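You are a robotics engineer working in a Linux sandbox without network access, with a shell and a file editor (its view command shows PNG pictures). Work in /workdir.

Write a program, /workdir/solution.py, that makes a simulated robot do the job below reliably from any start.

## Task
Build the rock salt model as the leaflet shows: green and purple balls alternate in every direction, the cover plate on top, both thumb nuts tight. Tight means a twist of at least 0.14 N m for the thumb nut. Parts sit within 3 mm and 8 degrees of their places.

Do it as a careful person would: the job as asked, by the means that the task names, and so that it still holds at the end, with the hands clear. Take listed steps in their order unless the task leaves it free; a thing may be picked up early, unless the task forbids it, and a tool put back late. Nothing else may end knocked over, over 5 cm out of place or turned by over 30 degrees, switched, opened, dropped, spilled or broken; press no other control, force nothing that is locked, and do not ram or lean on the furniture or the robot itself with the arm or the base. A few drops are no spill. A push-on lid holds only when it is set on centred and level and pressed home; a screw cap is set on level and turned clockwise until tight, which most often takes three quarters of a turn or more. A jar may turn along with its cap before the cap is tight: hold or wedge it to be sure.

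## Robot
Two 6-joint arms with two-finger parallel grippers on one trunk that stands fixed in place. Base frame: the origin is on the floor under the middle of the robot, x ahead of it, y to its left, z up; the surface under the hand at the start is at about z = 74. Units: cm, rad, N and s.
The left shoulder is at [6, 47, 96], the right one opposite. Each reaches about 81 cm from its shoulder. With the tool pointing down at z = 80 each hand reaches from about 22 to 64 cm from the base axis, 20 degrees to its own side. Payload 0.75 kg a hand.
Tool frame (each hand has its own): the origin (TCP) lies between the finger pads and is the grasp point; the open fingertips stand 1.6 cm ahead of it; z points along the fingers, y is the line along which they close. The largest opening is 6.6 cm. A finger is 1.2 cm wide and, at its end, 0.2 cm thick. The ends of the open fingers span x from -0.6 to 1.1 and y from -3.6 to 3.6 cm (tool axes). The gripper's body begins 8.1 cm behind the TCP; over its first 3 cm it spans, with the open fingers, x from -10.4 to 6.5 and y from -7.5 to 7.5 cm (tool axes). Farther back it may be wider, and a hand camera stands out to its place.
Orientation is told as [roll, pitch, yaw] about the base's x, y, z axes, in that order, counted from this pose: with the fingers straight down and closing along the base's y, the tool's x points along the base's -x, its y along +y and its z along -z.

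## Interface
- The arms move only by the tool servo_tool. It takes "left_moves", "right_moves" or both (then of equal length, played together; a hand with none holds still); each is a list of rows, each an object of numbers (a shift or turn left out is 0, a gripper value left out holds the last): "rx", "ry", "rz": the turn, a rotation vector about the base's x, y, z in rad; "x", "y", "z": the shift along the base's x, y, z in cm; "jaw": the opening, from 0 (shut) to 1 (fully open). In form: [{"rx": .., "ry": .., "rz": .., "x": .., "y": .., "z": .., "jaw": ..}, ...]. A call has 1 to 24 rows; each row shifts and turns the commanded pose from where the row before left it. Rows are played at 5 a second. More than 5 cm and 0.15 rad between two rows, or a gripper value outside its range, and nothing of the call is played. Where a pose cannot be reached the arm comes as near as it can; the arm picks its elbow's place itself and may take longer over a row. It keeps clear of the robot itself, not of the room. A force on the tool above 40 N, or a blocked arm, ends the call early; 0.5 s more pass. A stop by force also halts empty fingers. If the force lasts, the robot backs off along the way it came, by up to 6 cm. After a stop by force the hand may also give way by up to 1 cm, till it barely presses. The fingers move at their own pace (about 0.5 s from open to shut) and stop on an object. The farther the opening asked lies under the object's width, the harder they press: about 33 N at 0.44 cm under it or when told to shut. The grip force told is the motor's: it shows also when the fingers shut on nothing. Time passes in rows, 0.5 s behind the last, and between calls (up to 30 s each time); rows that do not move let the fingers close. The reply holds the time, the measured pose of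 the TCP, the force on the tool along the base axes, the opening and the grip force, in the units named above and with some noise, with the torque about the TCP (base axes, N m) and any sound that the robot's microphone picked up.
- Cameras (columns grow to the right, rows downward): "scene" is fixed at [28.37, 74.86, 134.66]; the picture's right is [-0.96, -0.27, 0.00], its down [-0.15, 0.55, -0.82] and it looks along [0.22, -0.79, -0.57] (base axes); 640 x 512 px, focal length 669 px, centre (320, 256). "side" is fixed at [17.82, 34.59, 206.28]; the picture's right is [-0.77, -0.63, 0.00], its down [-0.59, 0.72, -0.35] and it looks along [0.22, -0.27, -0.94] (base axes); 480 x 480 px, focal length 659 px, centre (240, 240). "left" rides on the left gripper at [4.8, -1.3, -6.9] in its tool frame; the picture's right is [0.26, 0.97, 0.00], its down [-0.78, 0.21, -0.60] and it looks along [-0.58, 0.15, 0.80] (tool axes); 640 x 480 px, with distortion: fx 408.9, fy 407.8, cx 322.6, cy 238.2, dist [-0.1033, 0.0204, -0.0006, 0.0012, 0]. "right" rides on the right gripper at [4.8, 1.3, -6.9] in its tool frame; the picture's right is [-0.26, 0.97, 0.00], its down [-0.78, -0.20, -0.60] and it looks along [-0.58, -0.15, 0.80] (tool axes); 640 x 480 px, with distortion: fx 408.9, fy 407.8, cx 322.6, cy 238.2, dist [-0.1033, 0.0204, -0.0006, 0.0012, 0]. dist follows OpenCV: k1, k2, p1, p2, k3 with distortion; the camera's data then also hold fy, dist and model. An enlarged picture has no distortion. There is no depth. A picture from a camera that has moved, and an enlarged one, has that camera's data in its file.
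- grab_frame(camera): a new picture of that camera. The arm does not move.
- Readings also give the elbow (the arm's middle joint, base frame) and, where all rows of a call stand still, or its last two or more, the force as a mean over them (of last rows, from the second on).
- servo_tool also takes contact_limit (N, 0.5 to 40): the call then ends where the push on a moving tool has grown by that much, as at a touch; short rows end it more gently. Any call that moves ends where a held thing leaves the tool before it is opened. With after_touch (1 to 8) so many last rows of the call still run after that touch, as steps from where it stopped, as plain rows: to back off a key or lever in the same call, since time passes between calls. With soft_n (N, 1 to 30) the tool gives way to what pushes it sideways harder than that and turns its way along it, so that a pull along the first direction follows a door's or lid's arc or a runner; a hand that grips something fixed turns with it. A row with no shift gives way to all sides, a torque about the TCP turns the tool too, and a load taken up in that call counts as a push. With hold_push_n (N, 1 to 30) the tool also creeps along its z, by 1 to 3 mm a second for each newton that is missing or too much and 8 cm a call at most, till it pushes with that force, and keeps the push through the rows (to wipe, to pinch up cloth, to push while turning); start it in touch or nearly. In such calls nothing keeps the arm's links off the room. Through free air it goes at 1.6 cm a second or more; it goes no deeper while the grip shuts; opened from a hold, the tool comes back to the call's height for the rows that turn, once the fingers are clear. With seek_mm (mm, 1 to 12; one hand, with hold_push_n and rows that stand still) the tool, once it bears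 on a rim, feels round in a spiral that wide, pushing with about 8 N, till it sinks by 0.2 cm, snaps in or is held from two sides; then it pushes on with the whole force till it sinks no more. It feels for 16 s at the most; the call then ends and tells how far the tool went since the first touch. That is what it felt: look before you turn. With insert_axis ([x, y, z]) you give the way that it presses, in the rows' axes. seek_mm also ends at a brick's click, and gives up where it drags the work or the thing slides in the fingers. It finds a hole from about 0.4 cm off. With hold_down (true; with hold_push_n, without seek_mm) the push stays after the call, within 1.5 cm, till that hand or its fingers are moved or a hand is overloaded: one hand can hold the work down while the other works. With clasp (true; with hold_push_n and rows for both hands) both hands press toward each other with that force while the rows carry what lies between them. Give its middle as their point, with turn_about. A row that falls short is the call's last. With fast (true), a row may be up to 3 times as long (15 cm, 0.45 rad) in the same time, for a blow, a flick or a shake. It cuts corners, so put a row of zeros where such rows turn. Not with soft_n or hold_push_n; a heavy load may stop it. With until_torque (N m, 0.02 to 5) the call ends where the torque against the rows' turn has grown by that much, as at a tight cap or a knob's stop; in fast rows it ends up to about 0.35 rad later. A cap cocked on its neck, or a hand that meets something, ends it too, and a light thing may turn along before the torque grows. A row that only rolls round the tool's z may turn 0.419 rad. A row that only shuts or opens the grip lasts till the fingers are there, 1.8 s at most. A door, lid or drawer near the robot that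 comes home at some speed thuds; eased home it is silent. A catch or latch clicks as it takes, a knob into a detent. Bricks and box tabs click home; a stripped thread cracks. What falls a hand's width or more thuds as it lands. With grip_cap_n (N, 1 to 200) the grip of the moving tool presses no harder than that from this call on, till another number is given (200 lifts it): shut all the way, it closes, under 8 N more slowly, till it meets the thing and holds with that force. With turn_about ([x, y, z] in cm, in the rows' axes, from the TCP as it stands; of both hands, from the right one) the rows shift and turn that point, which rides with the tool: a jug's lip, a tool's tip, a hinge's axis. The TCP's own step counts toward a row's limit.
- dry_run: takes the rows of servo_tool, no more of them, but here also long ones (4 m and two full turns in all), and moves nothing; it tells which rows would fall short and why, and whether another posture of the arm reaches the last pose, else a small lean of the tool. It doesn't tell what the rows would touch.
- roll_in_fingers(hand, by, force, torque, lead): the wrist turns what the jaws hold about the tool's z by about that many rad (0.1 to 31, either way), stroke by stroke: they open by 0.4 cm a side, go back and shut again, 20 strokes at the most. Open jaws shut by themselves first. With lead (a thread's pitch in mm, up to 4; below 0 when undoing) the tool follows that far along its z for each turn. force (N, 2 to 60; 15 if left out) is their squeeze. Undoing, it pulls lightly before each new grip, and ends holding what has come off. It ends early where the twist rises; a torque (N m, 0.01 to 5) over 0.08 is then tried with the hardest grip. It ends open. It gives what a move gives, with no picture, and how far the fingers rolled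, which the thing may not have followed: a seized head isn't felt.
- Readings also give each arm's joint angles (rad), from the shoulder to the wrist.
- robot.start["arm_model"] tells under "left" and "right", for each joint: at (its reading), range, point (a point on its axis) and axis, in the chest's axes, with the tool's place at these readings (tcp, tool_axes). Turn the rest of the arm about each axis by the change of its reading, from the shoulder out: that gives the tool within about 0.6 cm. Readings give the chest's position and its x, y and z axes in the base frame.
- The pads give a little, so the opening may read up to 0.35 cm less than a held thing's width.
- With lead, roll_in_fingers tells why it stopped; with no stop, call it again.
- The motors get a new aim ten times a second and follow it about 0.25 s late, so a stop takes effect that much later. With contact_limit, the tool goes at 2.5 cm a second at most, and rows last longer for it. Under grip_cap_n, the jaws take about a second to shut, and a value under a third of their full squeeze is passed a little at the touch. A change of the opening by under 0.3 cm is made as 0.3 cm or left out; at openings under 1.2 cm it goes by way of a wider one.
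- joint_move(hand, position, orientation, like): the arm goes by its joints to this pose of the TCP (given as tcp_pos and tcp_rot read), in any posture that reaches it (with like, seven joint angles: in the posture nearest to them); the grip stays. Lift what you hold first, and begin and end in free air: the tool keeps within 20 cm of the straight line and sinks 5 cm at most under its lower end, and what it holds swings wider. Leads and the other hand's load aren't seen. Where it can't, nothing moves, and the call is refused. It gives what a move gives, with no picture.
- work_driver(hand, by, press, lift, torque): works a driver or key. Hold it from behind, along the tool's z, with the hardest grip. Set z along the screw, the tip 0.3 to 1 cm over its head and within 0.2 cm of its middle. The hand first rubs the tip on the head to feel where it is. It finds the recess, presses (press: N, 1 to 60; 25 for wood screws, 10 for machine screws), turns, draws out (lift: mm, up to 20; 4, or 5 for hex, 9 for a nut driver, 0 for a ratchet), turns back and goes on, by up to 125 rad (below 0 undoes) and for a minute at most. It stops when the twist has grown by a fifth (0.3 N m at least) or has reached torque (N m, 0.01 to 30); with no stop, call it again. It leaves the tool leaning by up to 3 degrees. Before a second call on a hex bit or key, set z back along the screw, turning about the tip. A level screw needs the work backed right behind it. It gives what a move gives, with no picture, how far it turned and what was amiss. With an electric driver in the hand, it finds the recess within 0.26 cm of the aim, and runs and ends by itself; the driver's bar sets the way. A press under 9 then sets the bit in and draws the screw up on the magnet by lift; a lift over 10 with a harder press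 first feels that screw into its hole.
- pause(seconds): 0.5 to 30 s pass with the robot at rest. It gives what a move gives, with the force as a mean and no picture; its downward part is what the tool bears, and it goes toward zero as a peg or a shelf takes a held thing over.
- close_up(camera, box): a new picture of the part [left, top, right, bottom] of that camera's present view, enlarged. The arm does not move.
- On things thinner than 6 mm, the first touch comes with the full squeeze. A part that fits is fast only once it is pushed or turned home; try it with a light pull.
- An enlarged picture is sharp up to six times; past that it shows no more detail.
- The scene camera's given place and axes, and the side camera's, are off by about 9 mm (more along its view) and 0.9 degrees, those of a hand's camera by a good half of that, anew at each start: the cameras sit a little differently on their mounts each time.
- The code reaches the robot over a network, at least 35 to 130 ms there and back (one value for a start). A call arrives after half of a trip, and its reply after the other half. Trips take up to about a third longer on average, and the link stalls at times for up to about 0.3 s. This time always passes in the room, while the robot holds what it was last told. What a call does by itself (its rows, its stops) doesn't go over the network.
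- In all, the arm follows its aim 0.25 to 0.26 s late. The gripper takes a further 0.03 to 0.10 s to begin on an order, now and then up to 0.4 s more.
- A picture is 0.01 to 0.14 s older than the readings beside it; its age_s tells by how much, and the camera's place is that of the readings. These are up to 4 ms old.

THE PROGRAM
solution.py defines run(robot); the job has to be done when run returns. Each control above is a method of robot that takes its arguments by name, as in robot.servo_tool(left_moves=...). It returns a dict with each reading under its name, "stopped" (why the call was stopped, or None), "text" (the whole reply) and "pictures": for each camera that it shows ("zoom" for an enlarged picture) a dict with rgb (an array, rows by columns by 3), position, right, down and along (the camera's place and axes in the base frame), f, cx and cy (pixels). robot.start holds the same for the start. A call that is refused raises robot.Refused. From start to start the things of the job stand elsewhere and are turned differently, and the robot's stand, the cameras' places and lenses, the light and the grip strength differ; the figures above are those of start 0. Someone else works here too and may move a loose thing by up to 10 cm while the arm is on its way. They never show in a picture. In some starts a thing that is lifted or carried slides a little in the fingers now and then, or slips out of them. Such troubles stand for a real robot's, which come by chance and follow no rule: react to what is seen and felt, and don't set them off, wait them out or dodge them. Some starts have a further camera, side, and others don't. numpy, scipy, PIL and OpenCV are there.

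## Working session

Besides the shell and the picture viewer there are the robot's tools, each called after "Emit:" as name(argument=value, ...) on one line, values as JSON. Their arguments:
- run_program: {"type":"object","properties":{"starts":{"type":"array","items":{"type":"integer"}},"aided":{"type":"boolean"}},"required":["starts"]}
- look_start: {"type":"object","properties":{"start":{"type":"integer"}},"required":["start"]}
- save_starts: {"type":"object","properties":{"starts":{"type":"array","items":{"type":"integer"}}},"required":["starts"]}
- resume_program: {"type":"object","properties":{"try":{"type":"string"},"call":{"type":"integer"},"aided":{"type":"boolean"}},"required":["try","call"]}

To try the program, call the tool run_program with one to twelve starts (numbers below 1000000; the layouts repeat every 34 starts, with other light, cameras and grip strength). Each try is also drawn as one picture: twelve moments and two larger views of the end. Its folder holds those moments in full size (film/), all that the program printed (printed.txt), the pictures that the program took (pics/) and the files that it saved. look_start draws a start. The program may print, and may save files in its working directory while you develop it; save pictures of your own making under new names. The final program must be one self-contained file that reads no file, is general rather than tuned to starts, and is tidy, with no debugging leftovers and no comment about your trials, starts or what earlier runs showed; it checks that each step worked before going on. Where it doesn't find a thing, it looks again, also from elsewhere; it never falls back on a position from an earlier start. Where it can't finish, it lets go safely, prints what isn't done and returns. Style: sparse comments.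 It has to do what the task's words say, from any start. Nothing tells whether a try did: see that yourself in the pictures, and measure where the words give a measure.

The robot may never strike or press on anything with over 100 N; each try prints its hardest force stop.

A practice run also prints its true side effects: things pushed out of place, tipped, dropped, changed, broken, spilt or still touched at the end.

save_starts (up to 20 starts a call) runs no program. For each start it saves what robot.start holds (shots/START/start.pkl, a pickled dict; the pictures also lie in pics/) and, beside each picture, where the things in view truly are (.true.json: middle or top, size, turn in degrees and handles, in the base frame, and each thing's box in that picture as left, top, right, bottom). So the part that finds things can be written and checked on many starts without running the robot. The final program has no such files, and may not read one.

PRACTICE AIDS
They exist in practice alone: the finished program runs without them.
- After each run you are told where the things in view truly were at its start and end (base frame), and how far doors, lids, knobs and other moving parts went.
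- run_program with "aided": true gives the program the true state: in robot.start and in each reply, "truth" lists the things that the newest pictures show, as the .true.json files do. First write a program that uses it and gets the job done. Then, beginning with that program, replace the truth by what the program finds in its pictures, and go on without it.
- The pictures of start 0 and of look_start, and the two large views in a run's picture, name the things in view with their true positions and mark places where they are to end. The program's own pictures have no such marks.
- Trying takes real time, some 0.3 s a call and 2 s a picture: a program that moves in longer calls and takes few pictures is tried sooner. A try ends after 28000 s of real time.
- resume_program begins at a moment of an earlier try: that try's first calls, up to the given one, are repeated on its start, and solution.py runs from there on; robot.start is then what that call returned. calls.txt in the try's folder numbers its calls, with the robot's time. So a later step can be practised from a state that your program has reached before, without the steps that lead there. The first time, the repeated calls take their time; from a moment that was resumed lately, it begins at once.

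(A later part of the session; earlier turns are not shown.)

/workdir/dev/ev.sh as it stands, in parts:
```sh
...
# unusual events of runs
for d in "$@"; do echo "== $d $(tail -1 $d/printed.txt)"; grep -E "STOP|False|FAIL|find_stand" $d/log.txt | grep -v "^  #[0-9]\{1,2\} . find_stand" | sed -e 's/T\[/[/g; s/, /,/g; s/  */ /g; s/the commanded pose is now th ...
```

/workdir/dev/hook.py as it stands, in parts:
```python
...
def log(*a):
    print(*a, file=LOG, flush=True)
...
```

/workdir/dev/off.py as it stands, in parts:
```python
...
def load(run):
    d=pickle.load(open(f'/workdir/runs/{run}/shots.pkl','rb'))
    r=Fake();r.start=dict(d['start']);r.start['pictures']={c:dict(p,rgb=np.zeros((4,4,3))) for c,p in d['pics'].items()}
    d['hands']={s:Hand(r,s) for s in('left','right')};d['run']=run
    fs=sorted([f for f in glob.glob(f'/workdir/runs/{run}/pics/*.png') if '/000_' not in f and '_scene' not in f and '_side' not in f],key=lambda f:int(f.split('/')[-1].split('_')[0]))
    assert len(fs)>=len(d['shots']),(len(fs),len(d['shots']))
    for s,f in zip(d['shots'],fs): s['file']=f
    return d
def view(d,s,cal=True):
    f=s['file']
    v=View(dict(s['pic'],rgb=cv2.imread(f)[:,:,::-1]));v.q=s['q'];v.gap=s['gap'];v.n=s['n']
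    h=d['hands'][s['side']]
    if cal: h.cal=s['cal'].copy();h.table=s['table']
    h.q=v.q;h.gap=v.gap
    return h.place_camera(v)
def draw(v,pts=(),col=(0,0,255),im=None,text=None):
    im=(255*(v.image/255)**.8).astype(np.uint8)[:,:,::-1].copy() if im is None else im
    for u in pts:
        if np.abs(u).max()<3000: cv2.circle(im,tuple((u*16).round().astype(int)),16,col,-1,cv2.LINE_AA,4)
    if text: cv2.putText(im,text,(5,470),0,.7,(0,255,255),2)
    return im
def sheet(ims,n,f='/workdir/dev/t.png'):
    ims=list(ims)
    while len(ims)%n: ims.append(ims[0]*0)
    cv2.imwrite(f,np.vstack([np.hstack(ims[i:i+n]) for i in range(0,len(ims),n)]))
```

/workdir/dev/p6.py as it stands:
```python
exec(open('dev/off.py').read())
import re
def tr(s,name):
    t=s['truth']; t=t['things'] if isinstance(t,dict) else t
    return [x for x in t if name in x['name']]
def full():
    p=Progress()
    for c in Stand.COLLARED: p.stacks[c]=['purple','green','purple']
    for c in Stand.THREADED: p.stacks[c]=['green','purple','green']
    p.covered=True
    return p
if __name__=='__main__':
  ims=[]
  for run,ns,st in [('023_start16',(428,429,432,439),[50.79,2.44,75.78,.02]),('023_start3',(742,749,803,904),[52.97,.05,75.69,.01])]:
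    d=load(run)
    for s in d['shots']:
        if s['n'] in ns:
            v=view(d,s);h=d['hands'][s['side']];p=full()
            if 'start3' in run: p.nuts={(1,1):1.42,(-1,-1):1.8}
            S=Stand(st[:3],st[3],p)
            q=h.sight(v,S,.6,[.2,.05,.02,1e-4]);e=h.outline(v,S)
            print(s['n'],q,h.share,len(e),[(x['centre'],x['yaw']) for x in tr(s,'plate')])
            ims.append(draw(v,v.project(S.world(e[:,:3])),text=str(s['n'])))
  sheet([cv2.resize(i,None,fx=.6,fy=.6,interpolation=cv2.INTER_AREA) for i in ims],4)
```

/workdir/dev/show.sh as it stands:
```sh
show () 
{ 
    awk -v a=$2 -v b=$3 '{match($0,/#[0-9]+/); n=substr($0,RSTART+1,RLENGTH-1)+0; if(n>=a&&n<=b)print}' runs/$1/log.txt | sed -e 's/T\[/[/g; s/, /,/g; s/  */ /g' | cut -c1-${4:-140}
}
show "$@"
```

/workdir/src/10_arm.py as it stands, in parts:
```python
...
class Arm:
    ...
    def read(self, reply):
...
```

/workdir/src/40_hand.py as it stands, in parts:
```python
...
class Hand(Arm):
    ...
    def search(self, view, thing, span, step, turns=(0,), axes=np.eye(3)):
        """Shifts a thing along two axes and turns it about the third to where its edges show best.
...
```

View /workdir/runs/048_start222/film.png

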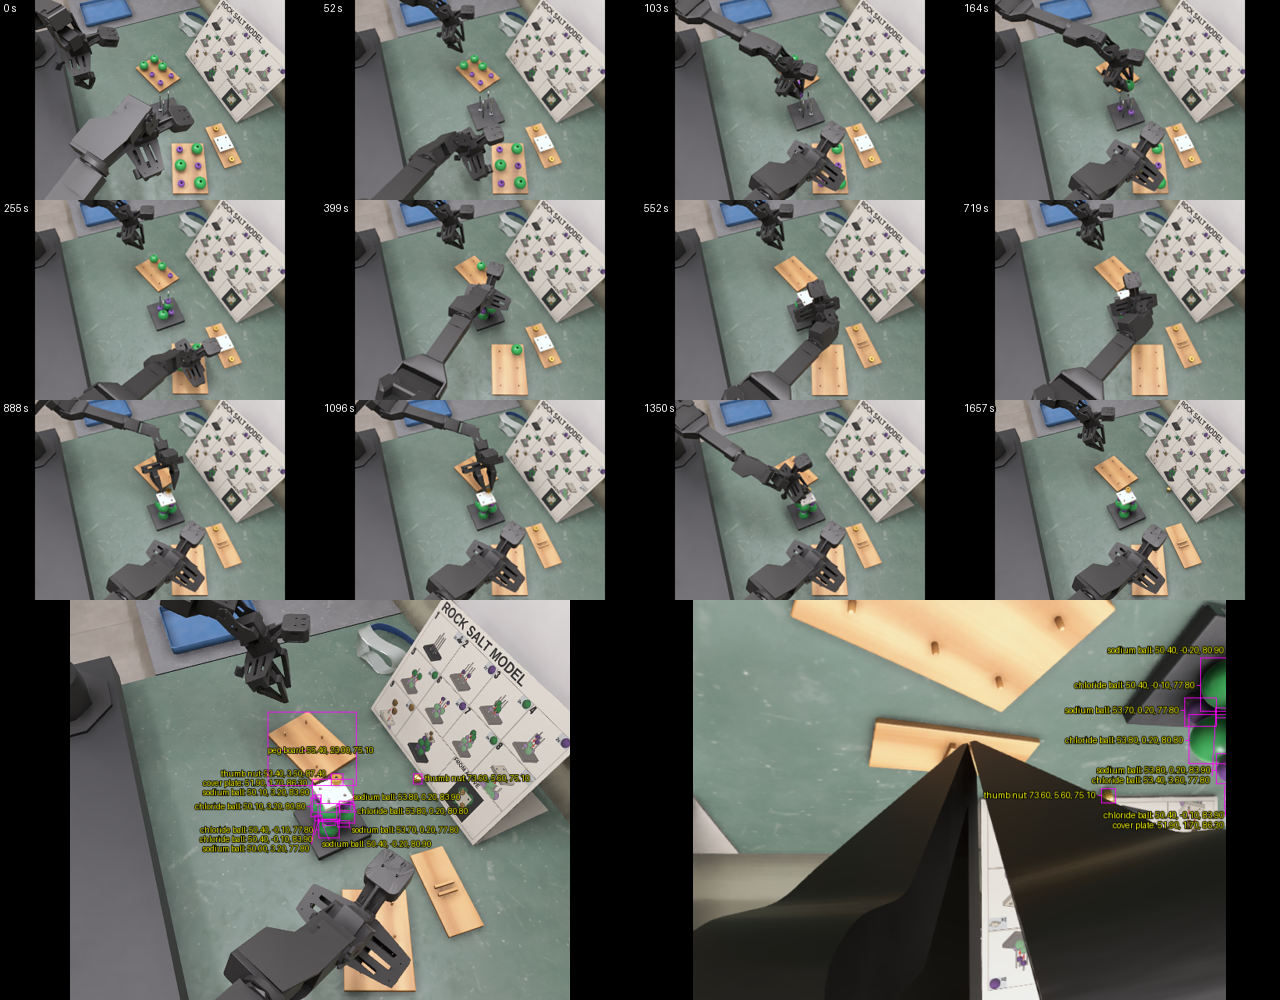

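```bash
cd /workdir; cat dev/off.py; ls runs/048_start222/pics | sed -n 1,6p; cat dev/p7.py | head -30; cat build.sh
```

```text
import sys,glob,pickle,json,time,numpy as np,cv2
sys.path.insert(0,'/workdir')
exec(''.join(open(f).read() for f in sorted(glob.glob('/workdir/src/*.py'))))
np.set_printoptions(precision=2, suppress=True, linewidth=200)
class Fake: pass
def load(run):
    d=pickle.load(open(f'/workdir/runs/{run}/shots.pkl','rb'))
    r=Fake();r.start=dict(d['start']);r.start['pictures']={c:dict(p,rgb=np.zeros((4,4,3))) for c,p in d['pics'].items()}
    d['hands']={s:Hand(r,s) for s in('left','right')};d['run']=run
    fs=sorted([f for f in glob.glob(f'/workdir/runs/{run}/pics/*.png') if '/000_' not in f and '_scene' not in f and '_side' not in f],key=lambda f:int(f.split('/')[-1].split('_')[0]))
    assert len(fs)>=len(d['shots']),(len(fs),len(d['shots']))
    for s,f in zip(d['shots'],fs): s['file']=f
    return d
def view(d,s,cal=True):
    f=s['file']
    v=View(dict(s['pic'],rgb=cv2.imread(f)[:,:,::-1]));v.q=s['q'];v.gap=s['gap'];v.n=s['n']
    h=d['hands'][s['side']]
    if cal: h.cal=s['cal'].copy();h.table=s['table']
    h.q=v.q;h.gap=v.gap
    return h.place_camera(v)
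def draw(v,pts=(),col=(0,0,255),im=None,text=None):
    im=(255*(v.image/255)**.8).astype(np.uint8)[:,:,::-1].copy() if im is None else im
    for u in pts:
        if np.abs(u).max()<3000: cv2.circle(im,tuple((u*16).round().astype(int)),16,col,-1,cv2.LINE_AA,4)
    if text: cv2.putText(im,text,(5,470),0,.7,(0,255,255),2)
    return im
def sheet(ims,n,f='/workdir/dev/t.png'):
    ims=list(ims)
    while len(ims)%n: ims.append(ims[0]*0)
    cv2.imwrite(f,np.vstack([np.hstack(ims[i:i+n]) for i in range(0,len(ims),n)]))
000_left.json
000_left.png
000_right.json
000_right.png
000_scene.json
000_scene.png
exec(open('dev/p6.py').read().split("if __name__")[0])
ims=[]
for run,side,lo,hi,st,c in [('023_start0','left',427,470,[0,0,0,0],(1,1)),('023_start3','left',459,520,None,(1,1)),('023_start3','right',741,830,[52.97,.05,75.69,.01],(-1,-1))]:
    d=load(run);S=None
    for s in d['shots']:
        if lo<s['n']<hi and s['side']==side:
            v=view(d,s);h=d['hands'][side]
            if S is None:
                p=full()
                p.nuts={(1,1):1.9} if c==(1,1) else {(1,1):1.42,(-1,-1):1.9}
                if side=='left':
                    l=[x for x in open(f'runs/{run}/log.txt') if 'l sight_stand True' in x][-1]
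                    st=[float(x) for x in l.split('[')[-1].strip(']\n ').split()]
                S=Stand(st[:3],st[3],p)
            h.sight(v,S,.6,[.2,.05,.02,1e-4],np.arange(-4,5,2)*DEG);q1=h.share
            at=S.world(S.rod(c,S.PLATE_TOP+p.nuts[c]));N=Nut(at)
            h.sight(v,N,.4,[.3,.2,1e-4,1e-4],axes=np.eye(3)[:,[2,0,1]])
            p.nuts[c]=N.p[2]-S.p[2]-S.PLATE_TOP
            w=unit((at-v.p)*[1,1,0]);dd=N.p-at
            t=min(tr(s,'nut'),key=lambda t:norm(t['centre']-at))
            print(run[-2:],s['n'],'q %.2f %.2f'%(q1,h.share),'dist %.1f depth %.3f side %.3f h %.3f'%(norm(at-v.p),dd@w,np.cross(w,dd)[2],p.nuts[c]),t['centre'][2],'z %.2f'%S.p[2])
            if s['n'] in (428,749,803,520,460):
                e=h.outline(v,N);u=v.project(N.p-UP*.6).astype(int)
                im=draw(v)[u[1]-80:u[1]+80,u[0]-80:u[0]+80];im=cv2.resize(im,None,fx=2.4,fy=2.4,interpolation=cv2.INTER_CUBIC)
                ims.append(draw(v,(v.project(N.world(e[:,:3]))-u+80+.5)*2.4-.5,im=im))
sheet(ims,4)
#!/bin/bash
# usage: build.sh [dev files...]
cd /workdir; cat src/*.py "$@" > solution.py; python3 -m py_compile solution.py && echo built $(wc -l < solution.py) lines
```

```bash
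cd /workdir; dev/show.sh 048_start211 395 440 200; echo; dev/show.sh 048_start219 388 430 200; echo; dev/show.sh 048_start205 310 400 170 | grep -v scan | head -40
```

```text
 #395 r sight_load True grip [ 0.21 -0.01 0.96] lean [0.12 0.18] q 0.98 gap 5.52 at [ 0.09 -0.07 13.37] [51.5,1.0,88.6] y-2 t0
 #397 r sight_load True grip [ 0.21 -0. 0.96] lean [0.29 0.06] q 0.90 gap 5.52 at [ 0.08 -0.12 11.79] [51.5,1.0,87.1] y-2 t0
 #400 r thread (True,array([ 0.08,-0.12,-1.06]))
 #402 r sight_stand True q 0.96 [49.88 2.37 75.71 -0. ]
#402 CHECK r add_nut ((1,1),)
#402 r scan 
 #406 r plan thumb nut (1,1) [ 65.33 -18.94 76.21] (0,39) (48,40)
 #408 r locate False [ 65.33 -18.94 76.21] [66.6,-17.6,75.5] y96 t0
 #408 r pick False [ 0.08 -0.12 -1.06] gap 3.76
#408 r scan 
 #412 r plan thumb nut (1,1) [ 65.41 -15.93 76.2 ] (10,39) (48,40)
 #414 r locate True [ 65.4 -15.97 76.27] [66.6,-17.6,75.5] y96 t0
 #419 r locate True [ 65.34 -15.97 76.29] [66.6,-17.6,75.5] y96 t0
 #421 r pick True [-0.03 -0.06 -0.14] gap 2.00
 #424 r sight_load True grip [0.01 0. 0.62] lean [0.08 1.09] q 0.91 gap 2.00 at [ 1.86 1.78 15.2 ] [53.5,2.8,90.1] y135 t1
 #424 r sight_stand True q 0.89 [49.88 2.4 75.71 -0. ]
 #431 r sight_load True grip [0.01 0. 0.62] lean [0.03 0.02] q 0.86 gap 2.00 at [ 1.65 1.55 13.95] [53.3,2.6,88.9] y134 t1
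 #431 r sight_stand True q 0.92 [49.88 2.37 75.7 -0. ]
 #434 r sight_load True grip [0. 0. 0.64] lean [-0.32 0.52] q 0.90 gap 2.00 at [ 1.56 1.66 12.96] [53.2,2.7,87.9] y134 t0
 #436 r thread (True,array([-0.11,-0.02,-0.52]))
#437 CHECK l tighten ((1,1),)
#437 l tighten ((1,1),31)

 #388 r sight_load True grip [ 0.26 -0. 1.06] lean [-0.25 -0.12] q 0.99 gap 5.51 at [-0.07 0.02 13.57] [51.4,1.0,88.8] y-1 t0
 #390 r sight_load True grip [0.26 0. 1.06] lean [-0. -0.36] q 0.90 gap 5.51 at [-0.05 0.08 11.79] [51.4,1.0,87.0] y0 t0
 #393 r thread (True,array([-0.06, 0.08,-1.06]))
 #395 r sight_stand True q 0.95 [50.99 1.34 76.03 -0. ]
#395 CHECK r add_nut ((1,1),)
#395 r scan 
 #399 r plan thumb nut (1,1) [ 65.8 -21.98 76.56] (0,39) (46,39)
 #401 r locate False [ 65.8 -21.98 76.56] [65.6,-19.3,75.5] y93 t0
 #401 r pick False [-0.06 0.08 -1.06] gap 3.60
#401 r scan 
 #405 r plan thumb nut (1,1) [ 65.37 -19. 76.5 ] (10,39) (46,39)
 #407 r locate True [ 65.4 -19.01 76.55] [65.6,-19.3,75.5] y93 t0
 #411 r locate True [ 65.35 -18.99 76.62] [65.6,-19.3,75.5] y93 t0
 #413 r pick True [ 0.05 -0.1 0.1 ] gap 2.01
 #416 r sight_load True grip [0.21 0.01 0.79] lean [-0.02 1.22] q 0.89 gap 2.01 at [ 1.99 1.72 15.18] [53.5,2.8,90.1] y129 t1
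 #416 r sight_stand True q 0.93 [50.97 1.37 76.03 -0. ]
 #424 r sight_load True grip [0.2 0.01 0.78] lean [-0.12 0.43] q 0.91 gap 2.01 at [ 1.56 1.68 13.98] [53.1,2.8,88.9] y129 t1
 #424 r sight_stand True q 0.87 [50.96 1.35 76.05 -0. ]
 #427 r sight_load True grip [0.21 0.01 0.78] lean [-0.71 1.12] q 0.88 gap 2.01 at [ 1.73 1.79 13.34] [53.2,2.8,88.3] y129 t0
 #430 r sight_load True grip [0.2 0.01 0.76] lean [-0.58 0.9 ] q 0.93 gap 2.01 at [ 1.71 1.63 12.95] [53.2,2.7,87.9] y128 t0

#310 CHECK l add_ball ('green',(1,1))
 #310 l plan green ball (1,1) [53.81 27.83 77.1 ] (0,31) (-42,32)
 #312 l locate True [53.7 27.97 77.1 ] [52.7,27.7,77.2] y-122 t0
 #317 l locate True [53.7 27.99 77.1 ] [52.7,27.7,77.2] y-122 t0
 #319 l pick True [-0.15 -0.1 0.15] gap 3.88
 #321 l sight_load True grip [0.19 0.01 0.72] lean [-0.31 1.27] q 0.87 gap 3.88 at [ 1.96 1.65 14.89] [53.4,2.7,90.6] y-165 t1
 #321 l sight_stand False q 0.00 [52.53 1.25 75.64 0.01]
 #325 l find_stand [52.53 1.22 75.67 0. ]
 #327 l sight_load True grip [0.19 0.01 0.72] lean [-0.11 0.36] q 0.00 gap 3.88 at [ 1.74 1.82 15.29] [53.2,2.8,91.0] y-165 t0
 #327 l sight_stand False q 0.00 [52.53 1.22 75.67 0. ]
 #331 l find_stand [52.5 1.21 75.69 0. ]
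 #333 l sight_load True grip [0.19 0.01 0.72] lean [0.13 0.66] q 0.00 gap 3.88 at [ 1.51 1.67 15.26] [52.9,2.6,91.0] y-165 t1
 #333 l sight_stand False q 0.00 [52.5 1.21 75.69 0. ]
 #337 l find_stand [52.51 1.19 75.71 0. ]
 #339 l sight_load True grip [0.19 0.01 0.72] lean [-0.32 0.26] q 0.00 gap 3.88 at [ 1.51 1.72 15.25] [52.9,2.7,91.0] y-165 t0
 #339 l sight_stand False q 0.00 [52.51 1.19 75.71 0. ]
 #343 l find_stand [52.51 1.22 75.66 0. ]
 #345 l sight_load True grip [0.19 0.01 0.72] lean [-0.5 0.18] q 0.00 gap 3.88 at [ 1.56 1.67 15.31] [53.0,2.7,91.0] y-165 t0
 #345 l sight_stand False q 0.00 [52.51 1.22 75.66 0. ]
 #349 l find_stand [52.53 1.21 75.69 0. ]
 #351 l sight_load True grip [0.19 0.01 0.72] lean [-0.17 0.12] q 0.00 gap 3.88 at [ 1.5 1.54 15.19] [52.9,2.5,90.9] y-165 t0
 #351 l sight_stand False q 0.00 [52.53 1.21 75.69 0. ]
 #355 l find_stand [52.57 1.22 75.61 0. ]
 #357 l sight_load True grip [0.19 0.01 0.73] lean [-0.13 0.23] q 0.00 gap 3.88 at [ 1.56 1.81 15.41] [53.0,2.8,91.1] y-165 t0
 #357 l sight_stand False q 0.00 [52.57 1.22 75.61 0. ]
 #361 l find_stand [52.56 1.18 75.68 0. ]
 #363 l sight_load True grip [0.19 0.01 0.72] lean [-0.42 0.51] q 0.00 gap 3.88 at [ 1.38 1.72 15.21] [52.9,2.7,90.9] y-165 t1
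 #363 l sight_stand False q 0.00 [52.56 1.18 75.68 0. ]
 #367 l find_stand [52.53 1.19 75.68 0. ]
 #369 l sight_load True grip [0.19 0.01 0.73] lean [0.04 0.22] q 0.00 gap 3.88 at [ 1.37 1.58 15.48] [52.8,2.5,91.2] y-165 t0
 #369 l sight_stand False q 0.00 [52.53 1.19 75.68 0. ]
 #373 l find_stand [52.52 1.2 75.74 0. ]
 #375 l sight_load True grip [0.19 0.01 0.73] lean [0.05 0.36] q 0.00 gap 3.88 at [ 1.56 1.68 15.43] [53.0,2.7,91.2] y-165 t1
 #375 l sight_stand False q 0.00 [52.52 1.2 75.74 0. ]
 #379 l find_stand [52.51 1.17 75.68 0. ]
 #381 l sight_load True grip [0.19 0.01 0.73] lean [-0.28 0.23] q 0.00 gap 3.88 at [ 1.54 1.68 15.12] [53.0,2.6,90.8] y-165 t0
 #381 l sight_stand False q 0.00 [52.51 1.17 75.68 0. ]
 #385 l find_stand [52.57 1.23 75.62 0. ]
 #387 l sight_load True grip [0.19 0.01 0.73] lean [-0.23 0.52] q 0.00 gap 3.88 at [ 1.35 1.86 15.29] [52.8,2.9,90.9] y-165 t1
 #387 l sight_stand False q 0.00 [52.57 1.23 75.62 0. ]
```

```bash
cd /workdir; grep -B2 -A3 "left the tool" runs/0[2-4]*/log.txt | sed -e 's/T\[/[/g; s/, /,/g; s/  */ /g; s/the commanded pose is now the measured one//' | cut -c1-190 | head -50
```

```text
runs/023_start16/log.txt- #395 r locate True [ 60.71 -19.84 76.37] [61.1,-21.6,75.5] y92 t0
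runs/023_start16/log.txt- #400 r locate True [ 60.64 -19.8 76.3 ] [61.1,-21.6,75.5] y92 t0
runs/023_start16/log.txt: #402 STOP stopped in row 5 (right hand): the held thing left the tool; 
runs/023_start16/log.txt- #402 r pick True [-0.14 -0.06 0.08] gap 0.00
runs/023_start16/log.txt- #404 r sight_load False grip [0.07 0. 0.92] lean [0.69 1.4 ] q 0.93 gap 0.00 at [ 2.03 1.78 14.51] [60.5,-8.8,75.5] y92 t0
runs/023_start16/log.txt- #404 r thread (False,array([-0.14,-0.06, 0.08]))
--
runs/026_start113/log.txt- #726 r locate True [ 66.3 -11.02 76.28] [66.1,-12.3,75.5] y86 t0
runs/026_start113/log.txt- #732 r locate True [ 66.27 -11.03 76.25] [66.1,-12.3,75.5] y86 t0
runs/026_start113/log.txt: #734 STOP stopped in row 5 (right hand): the held thing left the tool; 
runs/026_start113/log.txt- #734 r pick True [-0.08 -0.12 0.07] gap 0.00
runs/026_start113/log.txt- #736 r sight_load False grip [0.04 0. 0.94] lean [-0.26 0.44] q 0.87 gap 0.00 at [-1.62 -1.61 14.88] [53.3,2.9,87.4] y119 t0
runs/026_start113/log.txt- #736 r thread (False,array([-0.08,-0.12, 0.07]))
--
runs/026_start113/log.txt- #742 r locate True [ 65.61 -10.94 76.27] [65.4,-12.2,75.5] y85 t0
runs/026_start113/log.txt- #746 r locate True [ 65.62 -10.94 76.25] [65.4,-12.2,75.5] y85 t0
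runs/026_start113/log.txt: #748 STOP stopped in row 5 (right hand): the held thing left the tool; 
runs/026_start113/log.txt- #748 r pick True [-0.14 0.1 -0.02] gap 0.00
runs/026_start113/log.txt- #750 r sight_load False grip [ 0.05 -0. 0.81] lean [-0.19 0.33] q 0.86 gap 0.00 at [-1.46 -1.62 15.02] [53.3,2.9,87.4] y119 t0
runs/026_start113/log.txt- #750 r thread (False,array([-0.14, 0.1 ,-0.02]))
--
runs/031_start127/log.txt: #1555 STOP stopped in row 5 (right hand): the held thing left the tool; 
runs/031_start127/log.txt- #1573 r sight_nut FAIL q 0.54
runs/031_start127/log.txt- #1576 r sight_nut FAIL q 0.54
runs/031_start127/log.txt-END 1604 2609.8 143
--
runs/033_start127/log.txt- #1143 r sight_stand False q 0.38 [52.26 1.69 75.75 0.09]
runs/033_start127/log.txt- #1143 r sight_nut FAIL q 0.38
runs/033_start127/log.txt: #1145 STOP stopped in row 7 (right hand): the held thing left the tool; 
runs/033_start127/log.txt- #1150 r sight_stand False q 0.30 [52.26 1.69 75.75 0.09]
runs/033_start127/log.txt- #1150 r sight_nut FAIL q 0.30
runs/033_start127/log.txt- #1153 r sight_stand False q 0.29 [52.26 1.69 75.75 0.09]
--
runs/048_start222/log.txt- #1036 r locate True [ 66.14 -11.7 76.4 ] [67.1,-12.7,75.5] y87 t0
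runs/048_start222/log.txt- #1038 r pick True [-0.09 -0.13 -0.01] gap 1.98
runs/048_start222/log.txt: #1039 STOP stopped in row 7 (right hand): the held thing left the tool; 
runs/048_start222/log.txt- #1039 TEXT ['heard: thud']
runs/048_start222/log.txt- #1040 r sight_load False grip [0. 0. 0.87] lean [-0.42 0.88] q 0.88 gap 0.07 at [ 15.88 -13.52 16.14] [53.4,3.5,87.4] y100 t0
runs/048_start222/log.txt- #1040 r thread (False,array([-0.09,-0.13,-0.01]))
```

```bash
cd /workdir; cat > dev/q1.py <<'E'
exec(open('dev/off.py').read())
d=load('048_start222');ims=[]
for s in d['shots']:
    if s['n'] in (352,430,434,544):
        v=view(d,s);ims.append(draw(v,text=str(s['n'])))
d=load('048_start205')
for s in d['shots']:
    if s['n'] in (321,):
        v=view(d,s);ims.append(draw(v,text='205 '+str(s['n'])))
d=load('048_start222')
for s in d['shots']:
    if s['n'] in (675,):
        v=view(d,s);ims.append(draw(v,text='222 '+str(s['n'])))
sheet(ims,3)
E
python3 dev/q1.py; python3 -c "
import cv2;i=cv2.imread('/workdir/dev/t.png');cv2.imwrite('/workdir/dev/t.png',cv2.resize(i,None,fx=.8,fy=.8,interpolation=cv2.INTER_AREA))"
```

```text
(no output)
```

View /workdir/dev/t.png

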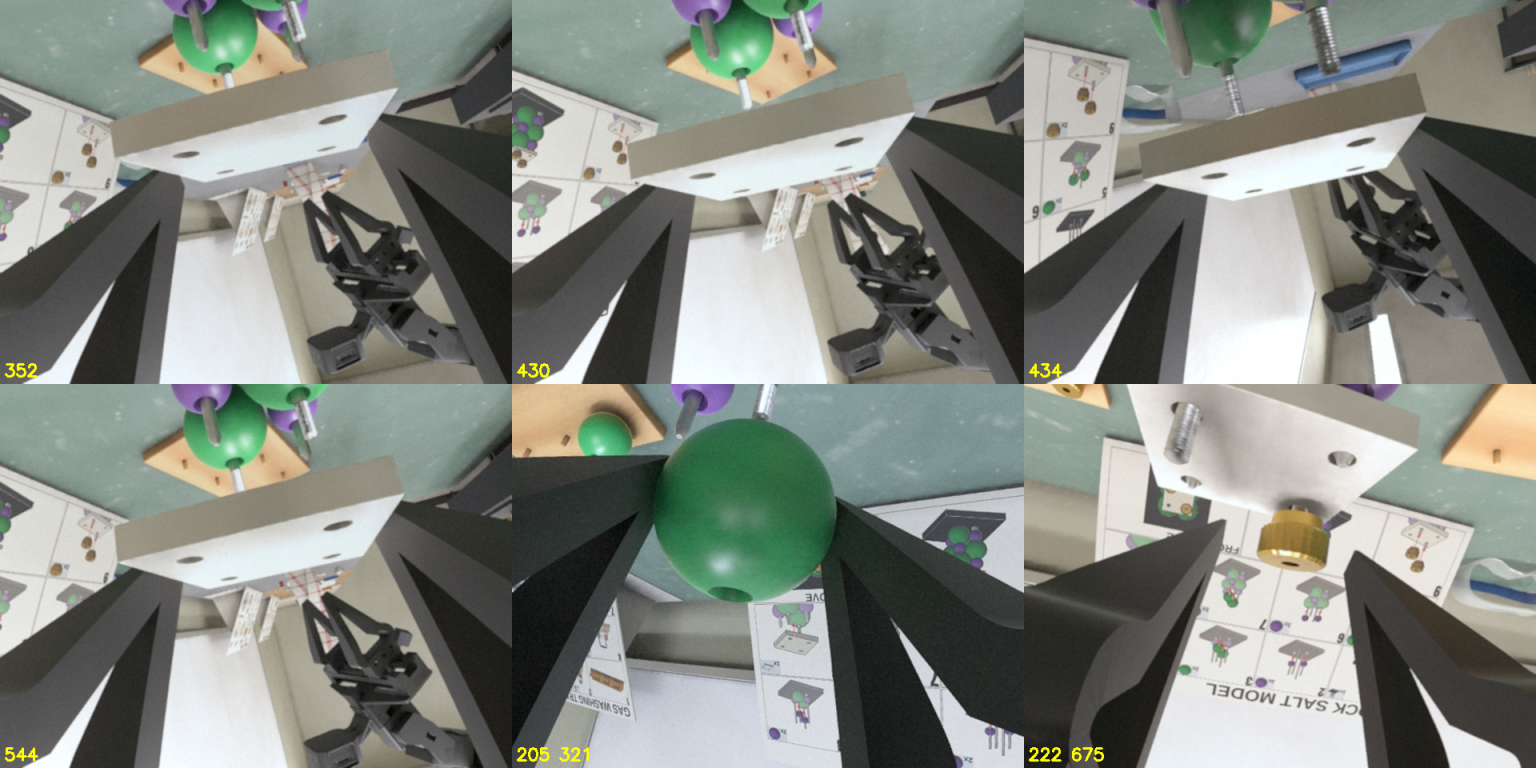

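```bash
cd /workdir; dev/show.sh 048_start213 405 800 400 | grep -v "scan\|locate\|sight_load" | sed -e 's/ tw /|/; s/ g [0-9]* / /; s/ t[0-9]*|/|/' | cut -c1-170 | head -60
```

```text
 #408 r thread (True,array([-0.08, 0.05,-1.08]))
 #410 r sight_stand True q 0.91 [51.03 1.31 75.87 0.01]
#410 CHECK r add_nut ((1,1),)
 #414 r plan thumb nut (1,1) [ 60.35 -24.01 76.36] (-20,40) (46,39)
 #423 r pick True [-0.09 -0.16 -0.08] gap 1.98
 #426 r sight_stand True q 0.84 [51.02 1.32 75.86 0.01]
 #435 r sight_stand True q 0.79 [51.02 1.3 75.84 0.01]
 #440 r thread (True,array([ 0.02, 0.01,-0.49]))
#441 CHECK l tighten ((1,1),)
#441 l tighten ((1,1),31)
 #458 l d h 1.89 m [-12,-16,28] e [[-3,-6,13],[-5,2,12],[-17,1,16],[-18,-15,27]]|[13,2,13,11] [53.2,2.7,87.9] y148|[51.4,1.0,86.3] y0 t0
 #465 l d h 1.92 m [8,5,11] e [[2,6,9],[-10,-2,0],[-8,-5,1],[-16,-1,-11]]|[15,7,15,10] [53.2,2.7,87.9] y148|[51.4,1.0,86.3] y0 t0
 #473 l L h 1.92 m [8,7,3] e [[-3,-13,11],[-7,-18,11],[-8,-16,13],[-14,-20,11]]|[15,7,18,20] [53.2,2.7,87.9] y62|[51.5,1.0,86.3] y0 t0
 #482 l L h 1.91 m [10,-7,-7] e [[-18,8,-4],[-19,11,-2],[-16,9,1],[-18,8,-3]]|[19,3,19,19] [53.2,2.7,87.9] y-27|[51.5,1.0,86.3] y0 t0
 #491 l L h 1.89 m [11,18,-2] e [[-17,-21,9],[-16,-20,12],[-17,-15,10],[-17,-17,7]]|[15,10,13,17] [53.2,2.7,87.8] y-118|[51.5,1.0,86.3] y0 t0
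 #500 l L h 1.86 m [8,-4,0] e [[-9,-1,-9],[-15,2,-4],[-12,10,-6],[-16,5,-8]]|[15,4,18,19] [53.2,2.8,87.8] y155|[51.5,1.1,86.3] y1 t0
 #509 l L h 1.85 m [2,1,-2] e [[-10,-5,5],[-9,-6,7],[-12,-3,7],[-11,-5,4]]|[17,6,10,24] [53.2,2.8,87.8] y65|[51.5,1.1,86.3] y1 t0
 #518 l L h 1.83 m [3,1,-10] e [[-10,-3,11],[-11,-2,13],[-10,0,12],[-11,1,9]]|[12,3,15,21] [53.2,2.9,87.8] y-26|[51.6,1.1,86.3] y1 t0
 #527 l L h 1.81 m [7,12,-3] e [[-12,-13,0],[-14,-14,5],[-12,-5,7],[-11,-8,5]]|[18,-4,11,19] [53.2,2.9,87.8] y-116|[51.6,1.2,86.3] y2 t0
 #536 l L h 1.79 m [-7,7,1] e [[2,-3,12],[2,-5,12],[3,4,15],[3,3,12]]|[15,1,14,21] [53.3,3.0,87.7] y154|[51.6,1.3,86.3] y3 t0
 #545 l L h 1.77 m [3,-5,-2] e [[-10,3,-1],[-12,5,3],[-7,9,3],[-10,8,-2]]|[15,4,13,22] [53.3,3.1,87.7] y66|[51.7,1.3,86.3] y3 t0
 #554 l L h 1.74 m [-6,-4,0] e [[-3,3,10],[-5,3,11],[-3,3,15],[-4,2,10]]|[17,4,15,21] [53.3,3.1,87.7] y-21|[51.7,1.3,86.3] y3 t0
 #563 l L h 1.72 m [-4,7,6] e [[-7,-8,4],[-6,-7,3],[-6,-9,6],[-7,-12,2]]|[16,4,13,15] [53.3,3.1,87.7] y-107|[51.7,1.3,86.3] y3 t0
 #572 l L h 1.70 m [4,11,-12] e [[-1,-17,17],[-4,-20,20],[-6,-14,20],[-10,-15,17]]|[17,3,16,18] [53.3,3.2,87.7] y169|[51.7,1.4,86.3] y4 t0
 #581 l L h 1.68 m [-3,1,-4] e [[4,-3,3],[-1,-4,8],[1,-2,8],[-2,-2,6]]|[17,-4,13,22] [53.3,3.2,87.6] y81|[51.7,1.4,86.3] y4 t0
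 #590 l L h 1.66 m [1,7,3] e [[-3,-13,3],[-4,-15,6],[-3,-11,5],[-6,-11,3]]|[14,5,11,19] [53.3,3.3,87.6] y-7|[51.8,1.4,86.3] y5 t0
 #599 l L h 1.64 m [12,-8,-5] e [[-7,0,11],[-14,-3,14],[-14,2,14],[-21,1,11]]|[16,7,13,20] [53.3,3.3,87.6] y-97|[51.8,1.5,86.3] y5 t0
 #608 l L h 1.61 m [4,-5,4] e [[-5,-3,8],[-7,-3,14],[-6,1,9],[-9,0,9]]|[23,4,16,16] [53.3,3.4,87.6] y174|[51.8,1.5,86.3] y5 t0
 #617 l L h 1.60 m [0,9,-10] e [[-4,-11,6],[-8,-12,10],[-5,-5,13],[-9,-4,11]]|[16,4,12,21] [53.4,3.4,87.6] y83|[51.8,1.6,86.3] y6 t0
 #626 l L h 1.57 m [7,-1,-4] e [[-3,0,6],[-8,-4,9],[-10,5,10],[-11,3,6]]|[14,3,13,19] [53.4,3.5,87.5] y-6|[51.9,1.6,86.3] y6 t0
 #635 l L h 1.55 m [3,5,2] e [[-11,-7,2],[-13,-7,5],[-13,-2,3],[-12,-5,3]]|[17,6,14,19] [53.4,3.6,87.5] y-96|[51.9,1.7,86.3] y7 t0
 #644 l L h 1.53 m [-5,1,3] e [[0,-2,4],[-1,-3,8],[-1,5,9],[-1,4,7]]|[14,5,18,18] [53.4,3.6,87.5] y172|[51.9,1.7,86.3] y7 t0
 #653 l L h 1.51 m [9,1,2] e [[-3,-7,8],[-6,-10,10],[-9,-2,14],[-16,-5,12]]|[22,0,16,23] [53.4,3.8,87.5] y81|[52.0,1.8,86.3] y8 t0
 #662 l L h 1.49 m [-12,-5,0] e [[2,3,8],[2,4,10],[3,9,11],[3,6,7]]|[11,1,14,17] [53.4,3.8,87.5] y-11|[52.0,1.9,86.3] y8 t0
 #671 l L h 1.48 m [-3,2,-6] e [[-1,-4,4],[-6,-4,7],[-3,3,7],[-7,3,6]]|[19,3,17,17] [53.4,3.9,87.4] y-102|[52.0,1.9,86.3] y9 t0
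 #680 l L h 1.46 m [0,-9,4] e [[-9,7,-3],[-8,8,1],[-8,7,0],[-10,8,-2]]|[16,3,21,28] [53.4,3.9,87.4] y168|[52.0,2.0,86.3] y9 t0
 #689 l L h 1.43 m [11,-1,1] e [[-16,-3,-5],[-21,1,-1],[-17,-8,2],[-20,-29,0]]|[30,31,34,45] [53.4,3.9,87.4] y127|[52.0,2.0,86.3] y9 t0
 #698 l L h 1.43 m [1,5,-7] e [[-13,-8,11],[-9,-10,15],[-5,-21,14],[-11,-29,15]]|[32,28,26,40] [53.4,3.9,87.4] y124|[52.0,2.0,86.3] y8 t0
 #707 l L h 1.43 m [2,-4,2] e [[-15,2,5],[-16,3,10],[-9,-12,12],[-14,-20,10]]|[26,29,26,37] [53.4,3.9,87.4] y123|[52.0,2.0,86.3] y8 t0
#708 l nip_up [115,76]
 #721 l nip_up (True,[91,75])
 #723 l tighten (True,'[53.4,3.9,87.4] y100 t0')
#724 CHECK r add_nut ((-1,-1),)
 #732 r plan thumb nut (-1,-1) [ 61.72 -11.26 76.33] (19,30) (47,29)
 #741 r pick True [-0.01 -0.19 -0.14] gap 1.98
 #744 r sight_stand False q 0.32 [51.02 1.3 75.84 0.01]
 #748 r find_stand [51.74 2.35 75.79 0.17]
 #751 r sight_stand True q 0.87 [51.63 2.35 75.82 0.16]
 #757 r sight_stand True q 0.91 [51.61 2.37 75.85 0.17]
 #767 r sight_stand True q 0.91 [51.62 2.37 75.86 0.17]
 #775 r thread (True,array([ 0.04, 0.01,-0.48]))
#775 CHECK r tighten ((-1,-1),)
#775 r tighten ((-1,-1),31)
 #791 r d h 1.89 m [11,1,22] e [[-6,-8,-4],[-3,-9,2],[-2,-12,1],[7,-19,-1]]|[16,5,14,22] [50.7,0.1,87.9] y110|[52.1,2.0,86.3] y9 t0
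 #799 r L h 1.81 m [10,11,12] e [[-18,-11,-13],[-9,-10,-12],[-6,-9,-14],[0,-10,-10]]|[24,10,15,26] [50.7,0.1,87.9] y19|[52.1,2.0,86.3] y9 t0
```

```bash
cd /workdir; for d in runs/048_*; do echo $d $(grep -E " [lr] L h" $d/log.txt | awk -F'|' '{print $2}' | tail -1) "| l:" $(grep -E " l L h" $d/log.txt | awk -F'|' '{print $2}' | tail -1) $(grep -cE " [lr] L h" $d/log.txt) $(grep -cE " [lr] d h" $d/log.txt) $(tail -1 $d/log.txt); done; dev/show.sh 048_start205 387 440 170 | grep -v scan | cut -c1-120 | tail -32 | head -20
```

```text
runs/048_start202 T[51.8, 1.3, 86.3] y2 t0 | l: T[51.7, 1.4, 86.3] y2 t0 54 6 END 1032 1660.3 217
runs/048_start205 T[51.8, 1.3, 86.3] y-1 t0 | l: T[51.8, 1.3, 86.3] y-1 t0 56 4 END 1226 1962.2 287
runs/048_start207 T[51.8, 1.2, 86.3] y1 t0 | l: T[51.7, 1.4, 86.3] y3 t0 54 4 END 1009 1731.5 212
runs/048_start209 T[51.9, 1.5, 86.3] y1 t0 | l: T[51.9, 1.5, 86.3] y1 t0 55 6 END 1074 1766.8 218
runs/048_start211 T[51.8, 1.3, 86.3] y-3 t0 | l: T[51.8, 1.3, 86.3] y-3 t0 57 5 END 1066 1758.6 214
runs/048_start213 T[52.1, 1.9, 86.3] y8 t0 | l: T[52.0, 2.0, 86.3] y8 t0 54 3 END 1048 1747.2 224
runs/048_start216 T[51.7, 1.4, 86.3] y-87 t0 | l: T[51.8, 1.4, 86.3] y-87 t0 54 8 END 1044 1754.9 214
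runs/048_start219 T[51.8, 1.5, 86.3] y5 t0 | l: T[51.8, 1.6, 86.3] y4 t0 54 6 END 1072 1804.8 223
runs/048_start222 T[51.9, 1.7, 86.3] y5 t0 | l: T[51.9, 1.7, 86.3] y5 t0 27 10 END 1060 1656.6 267
runs/048_start225 T[51.8, 1.4, 86.3] y3 t0 | l: T[51.7, 1.4, 86.3] y3 t0 54 5 END 998 1645.2 213
runs/048_start228 T[51.9, 1.5, 86.3] y4 t0 | l: T[51.8, 1.6, 86.3] y4 t0 56 8 END 1114 1850.3 226
runs/048_start231 T[51.6, 1.1, 86.3] y0 t0 | l: T[51.6, 1.1, 86.3] y0 t0 56 5 END 1056 1711.0 218
 #387 l sight_load True grip [0.19 0.01 0.73] lean [-0.23 0.52] q 0.00 gap 3.88 at [ 1.35 1.86 15.29] [52.8,2.9,90.9] y-
 #387 l sight_stand False q 0.00 [52.57 1.23 75.62 0. ]
 #391 l find_stand [52.53 1.2 75.69 0. ]
 #393 l sight_load True grip [0.19 0.01 0.73] lean [-0.35 0.23] q 0.00 gap 3.88 at [ 1.64 1.65 15.41] [53.1,2.6,91.1] y-
 #393 l sight_stand False q 0.00 [52.53 1.2 75.69 0. ]
 #397 l find_stand [52.51 1.22 75.7 0. ]
 #399 l sight_load True grip [0.19 0.01 0.73] lean [-0.2 0.11] q 0.00 gap 3.88 at [ 1.57 1.68 15.49] [53.0,2.7,91.2] y-1
 #399 l sight_stand False q 0.00 [52.51 1.22 75.7 0. ]
 #403 l find_stand [52.55 1.21 75.59 0. ]
 #403 l thread (False,array([-0.15,-0.1 , 0.15]))
 #412 l plan green ball (1,1) [53.26 27.85 77.24] (0,31) (-42,31)
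 #414 l locate True [53.24 27.82 77.24] [52.4,27.6,77.2] y-123 t0
 #419 l locate True [53.21 27.84 77.24] [52.4,27.6,77.2] y-123 t0
 #421 l pick True [-0.05 0.06 0.02] gap 3.88
 #423 l sight_load True grip [0.09 0.01 0.78] lean [0.06 1.18] q 0.00 gap 3.88 at [ 2.12 1.46 14.6 ] [53.6,2.4,90.2] y-1
 #423 l sight_stand False q 0.00 [52.55 1.21 75.59 0. ]
 #427 l find_stand [52.56 1.21 75.63 0. ]
 #429 l sight_load True grip [0.09 0.01 0.78] lean [-0.23 0.26] q 0.00 gap 3.88 at [ 1.54 1.75 15.57] [53.0,2.8,91.2] y-
 #429 l sight_stand False q 0.00 [52.56 1.21 75.63 0. ]
 #433 l find_stand [52.53 1.21 75.69 0. ]
```

```bash
cd /workdir; cat > dev/q2.py <<'E'
import re,glob,numpy as np
for kind,lo,hi in(('plate',5,6),('nut',1.5,2.1)):
    q=[]
    for f in glob.glob('runs/048*/log.txt'):
        for l in open(f):
            m=re.search(r'sight_load True.* q ([\d.]+) gap ([\d.]+)',l)
            if m and lo<float(m[2])<hi: q.append(float(m[1]))
    print(kind,len(q),np.sort(q)[:12])
q=[]
for f in glob.glob('runs/048*/log.txt'):
    for l in open(f):
        m=re.search(r'sight_stand True q ([\d.]+)',l)
        if m: q.append(float(m[1]))
print(len(q),np.sort(q)[:30])
E
python3 dev/q2.py; for d in runs/048_*; do grep -A1 "pick True.*gap 5" $d/log.txt | grep sight_load | sed -e 's/  */ /g' | cut -c1-150; done
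```

```text
plate 86 [0.56 0.77 0.77 0.84 0.87 0.88 0.9  0.9  0.9  0.91 0.91 0.91]
nut 106 [0.8  0.81 0.81 0.82 0.83 0.83 0.83 0.83 0.84 0.84 0.84 0.85]
515 [0.55 0.57 0.64 0.68 0.69 0.69 0.7  0.7  0.71 0.71 0.71 0.71 0.71 0.72
 0.72 0.72 0.73 0.73 0.73 0.73 0.73 0.73 0.74 0.74 0.74 0.74 0.74 0.74
 0.74 0.74]
 #372 r sight_load True grip [ 0.31 -0.01 0.82] lean [0.61 2.37] q 1.00 gap 5.51 at [ 0.6 -4.04 15.99] T[52.1, -3.0, 91.3] y0 t3
 #509 r sight_load True grip [ 0.3 -0. 1.13] lean [-0.07 3.32] q 1.00 gap 5.49 at [ 0.12 -3.83 15.82] T[51.6, -2.8, 91.1] y0 t3
 #360 r sight_load True grip [-0.09 -0.01 0.99] lean [0.17 3.51] q 0.99 gap 5.52 at [ 0.36 -3.74 15.8 ] T[51.9, -2.7, 91.1] y0 t4
 #382 r sight_load True grip [ 0.04 -0.01 0.82] lean [0.96 1.93] q 1.00 gap 5.50 at [ 0.56 -3.78 16.05] T[52.1, -2.8, 91.3] y1 t2
 #377 r sight_load True grip [ 0.21 -0.01 0.96] lean [1.21 3.07] q 1.00 gap 5.52 at [ 0.3 -3.8 16.23] T[51.6, -2.7, 91.5] y-2 t3
 #365 r sight_load True grip [ 0.3 -0.01 0.97] lean [-0.26 2.71] q 0.99 gap 5.50 at [ 0.29 -3.94 15.63] T[51.8, -3.1, 90.9] y0 t3
 #380 r sight_load True grip [0.17 0. 0.78] lean [0.12 0.1 ] q 0.99 gap 5.52 at [ 0.32 -3.95 15.71] T[51.9, -2.9, 90.9] y-90 t0
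 #384 r sight_load True grip [ 0.25 -0. 1.07] lean [0.84 2.97] q 1.00 gap 5.51 at [ 0.44 -3.75 16.62] T[51.9, -2.8, 91.9] y0 t3
 #352 r sight_load True grip [-0.41 0. 1.96] lean [-10.38 3.89] q 0.77 gap 5.50 at [ 0.44 -2.57 16.27] T[51.7, -2.7, 91.3] y-1 t4
 #430 r sight_load True grip [0.42 0. 1.94] lean [-14.81 3.07] q 0.99 gap 5.51 at [ 0.17 -3.47 15.56] T[51.3, -2.8, 91.7] y-4 t3
 #544 r sight_load True grip [ 0.03 -0.01 0.92] lean [0.46 2.81] q 0.99 gap 5.51 at [ 0.55 -3.77 16.42] T[52.0, -2.8, 91.6] y0 t3
 #348 r sight_load True grip [ 0.13 -0.01 1.06] lean [-0.04 3.78] q 0.99 gap 5.51 at [ 0.19 -3.56 16.02] T[51.6, -2.6, 91.2] y1 t4
 #391 r sight_load True grip [ 0.13 -0.01 1.01] lean [-0.48 2.63] q 1.00 gap 5.50 at [ 0.28 -4.18 15.22] T[51.8, -3.1, 90.5] y1 t3
 #374 r sight_load True grip [ 0.5 -0.01 1.4 ] lean [-0.49 2.86] q 1.00 gap 5.49 at [ 0.52 -3.77 15.01] T[52.1, -2.7, 90.3] y1 t3
```

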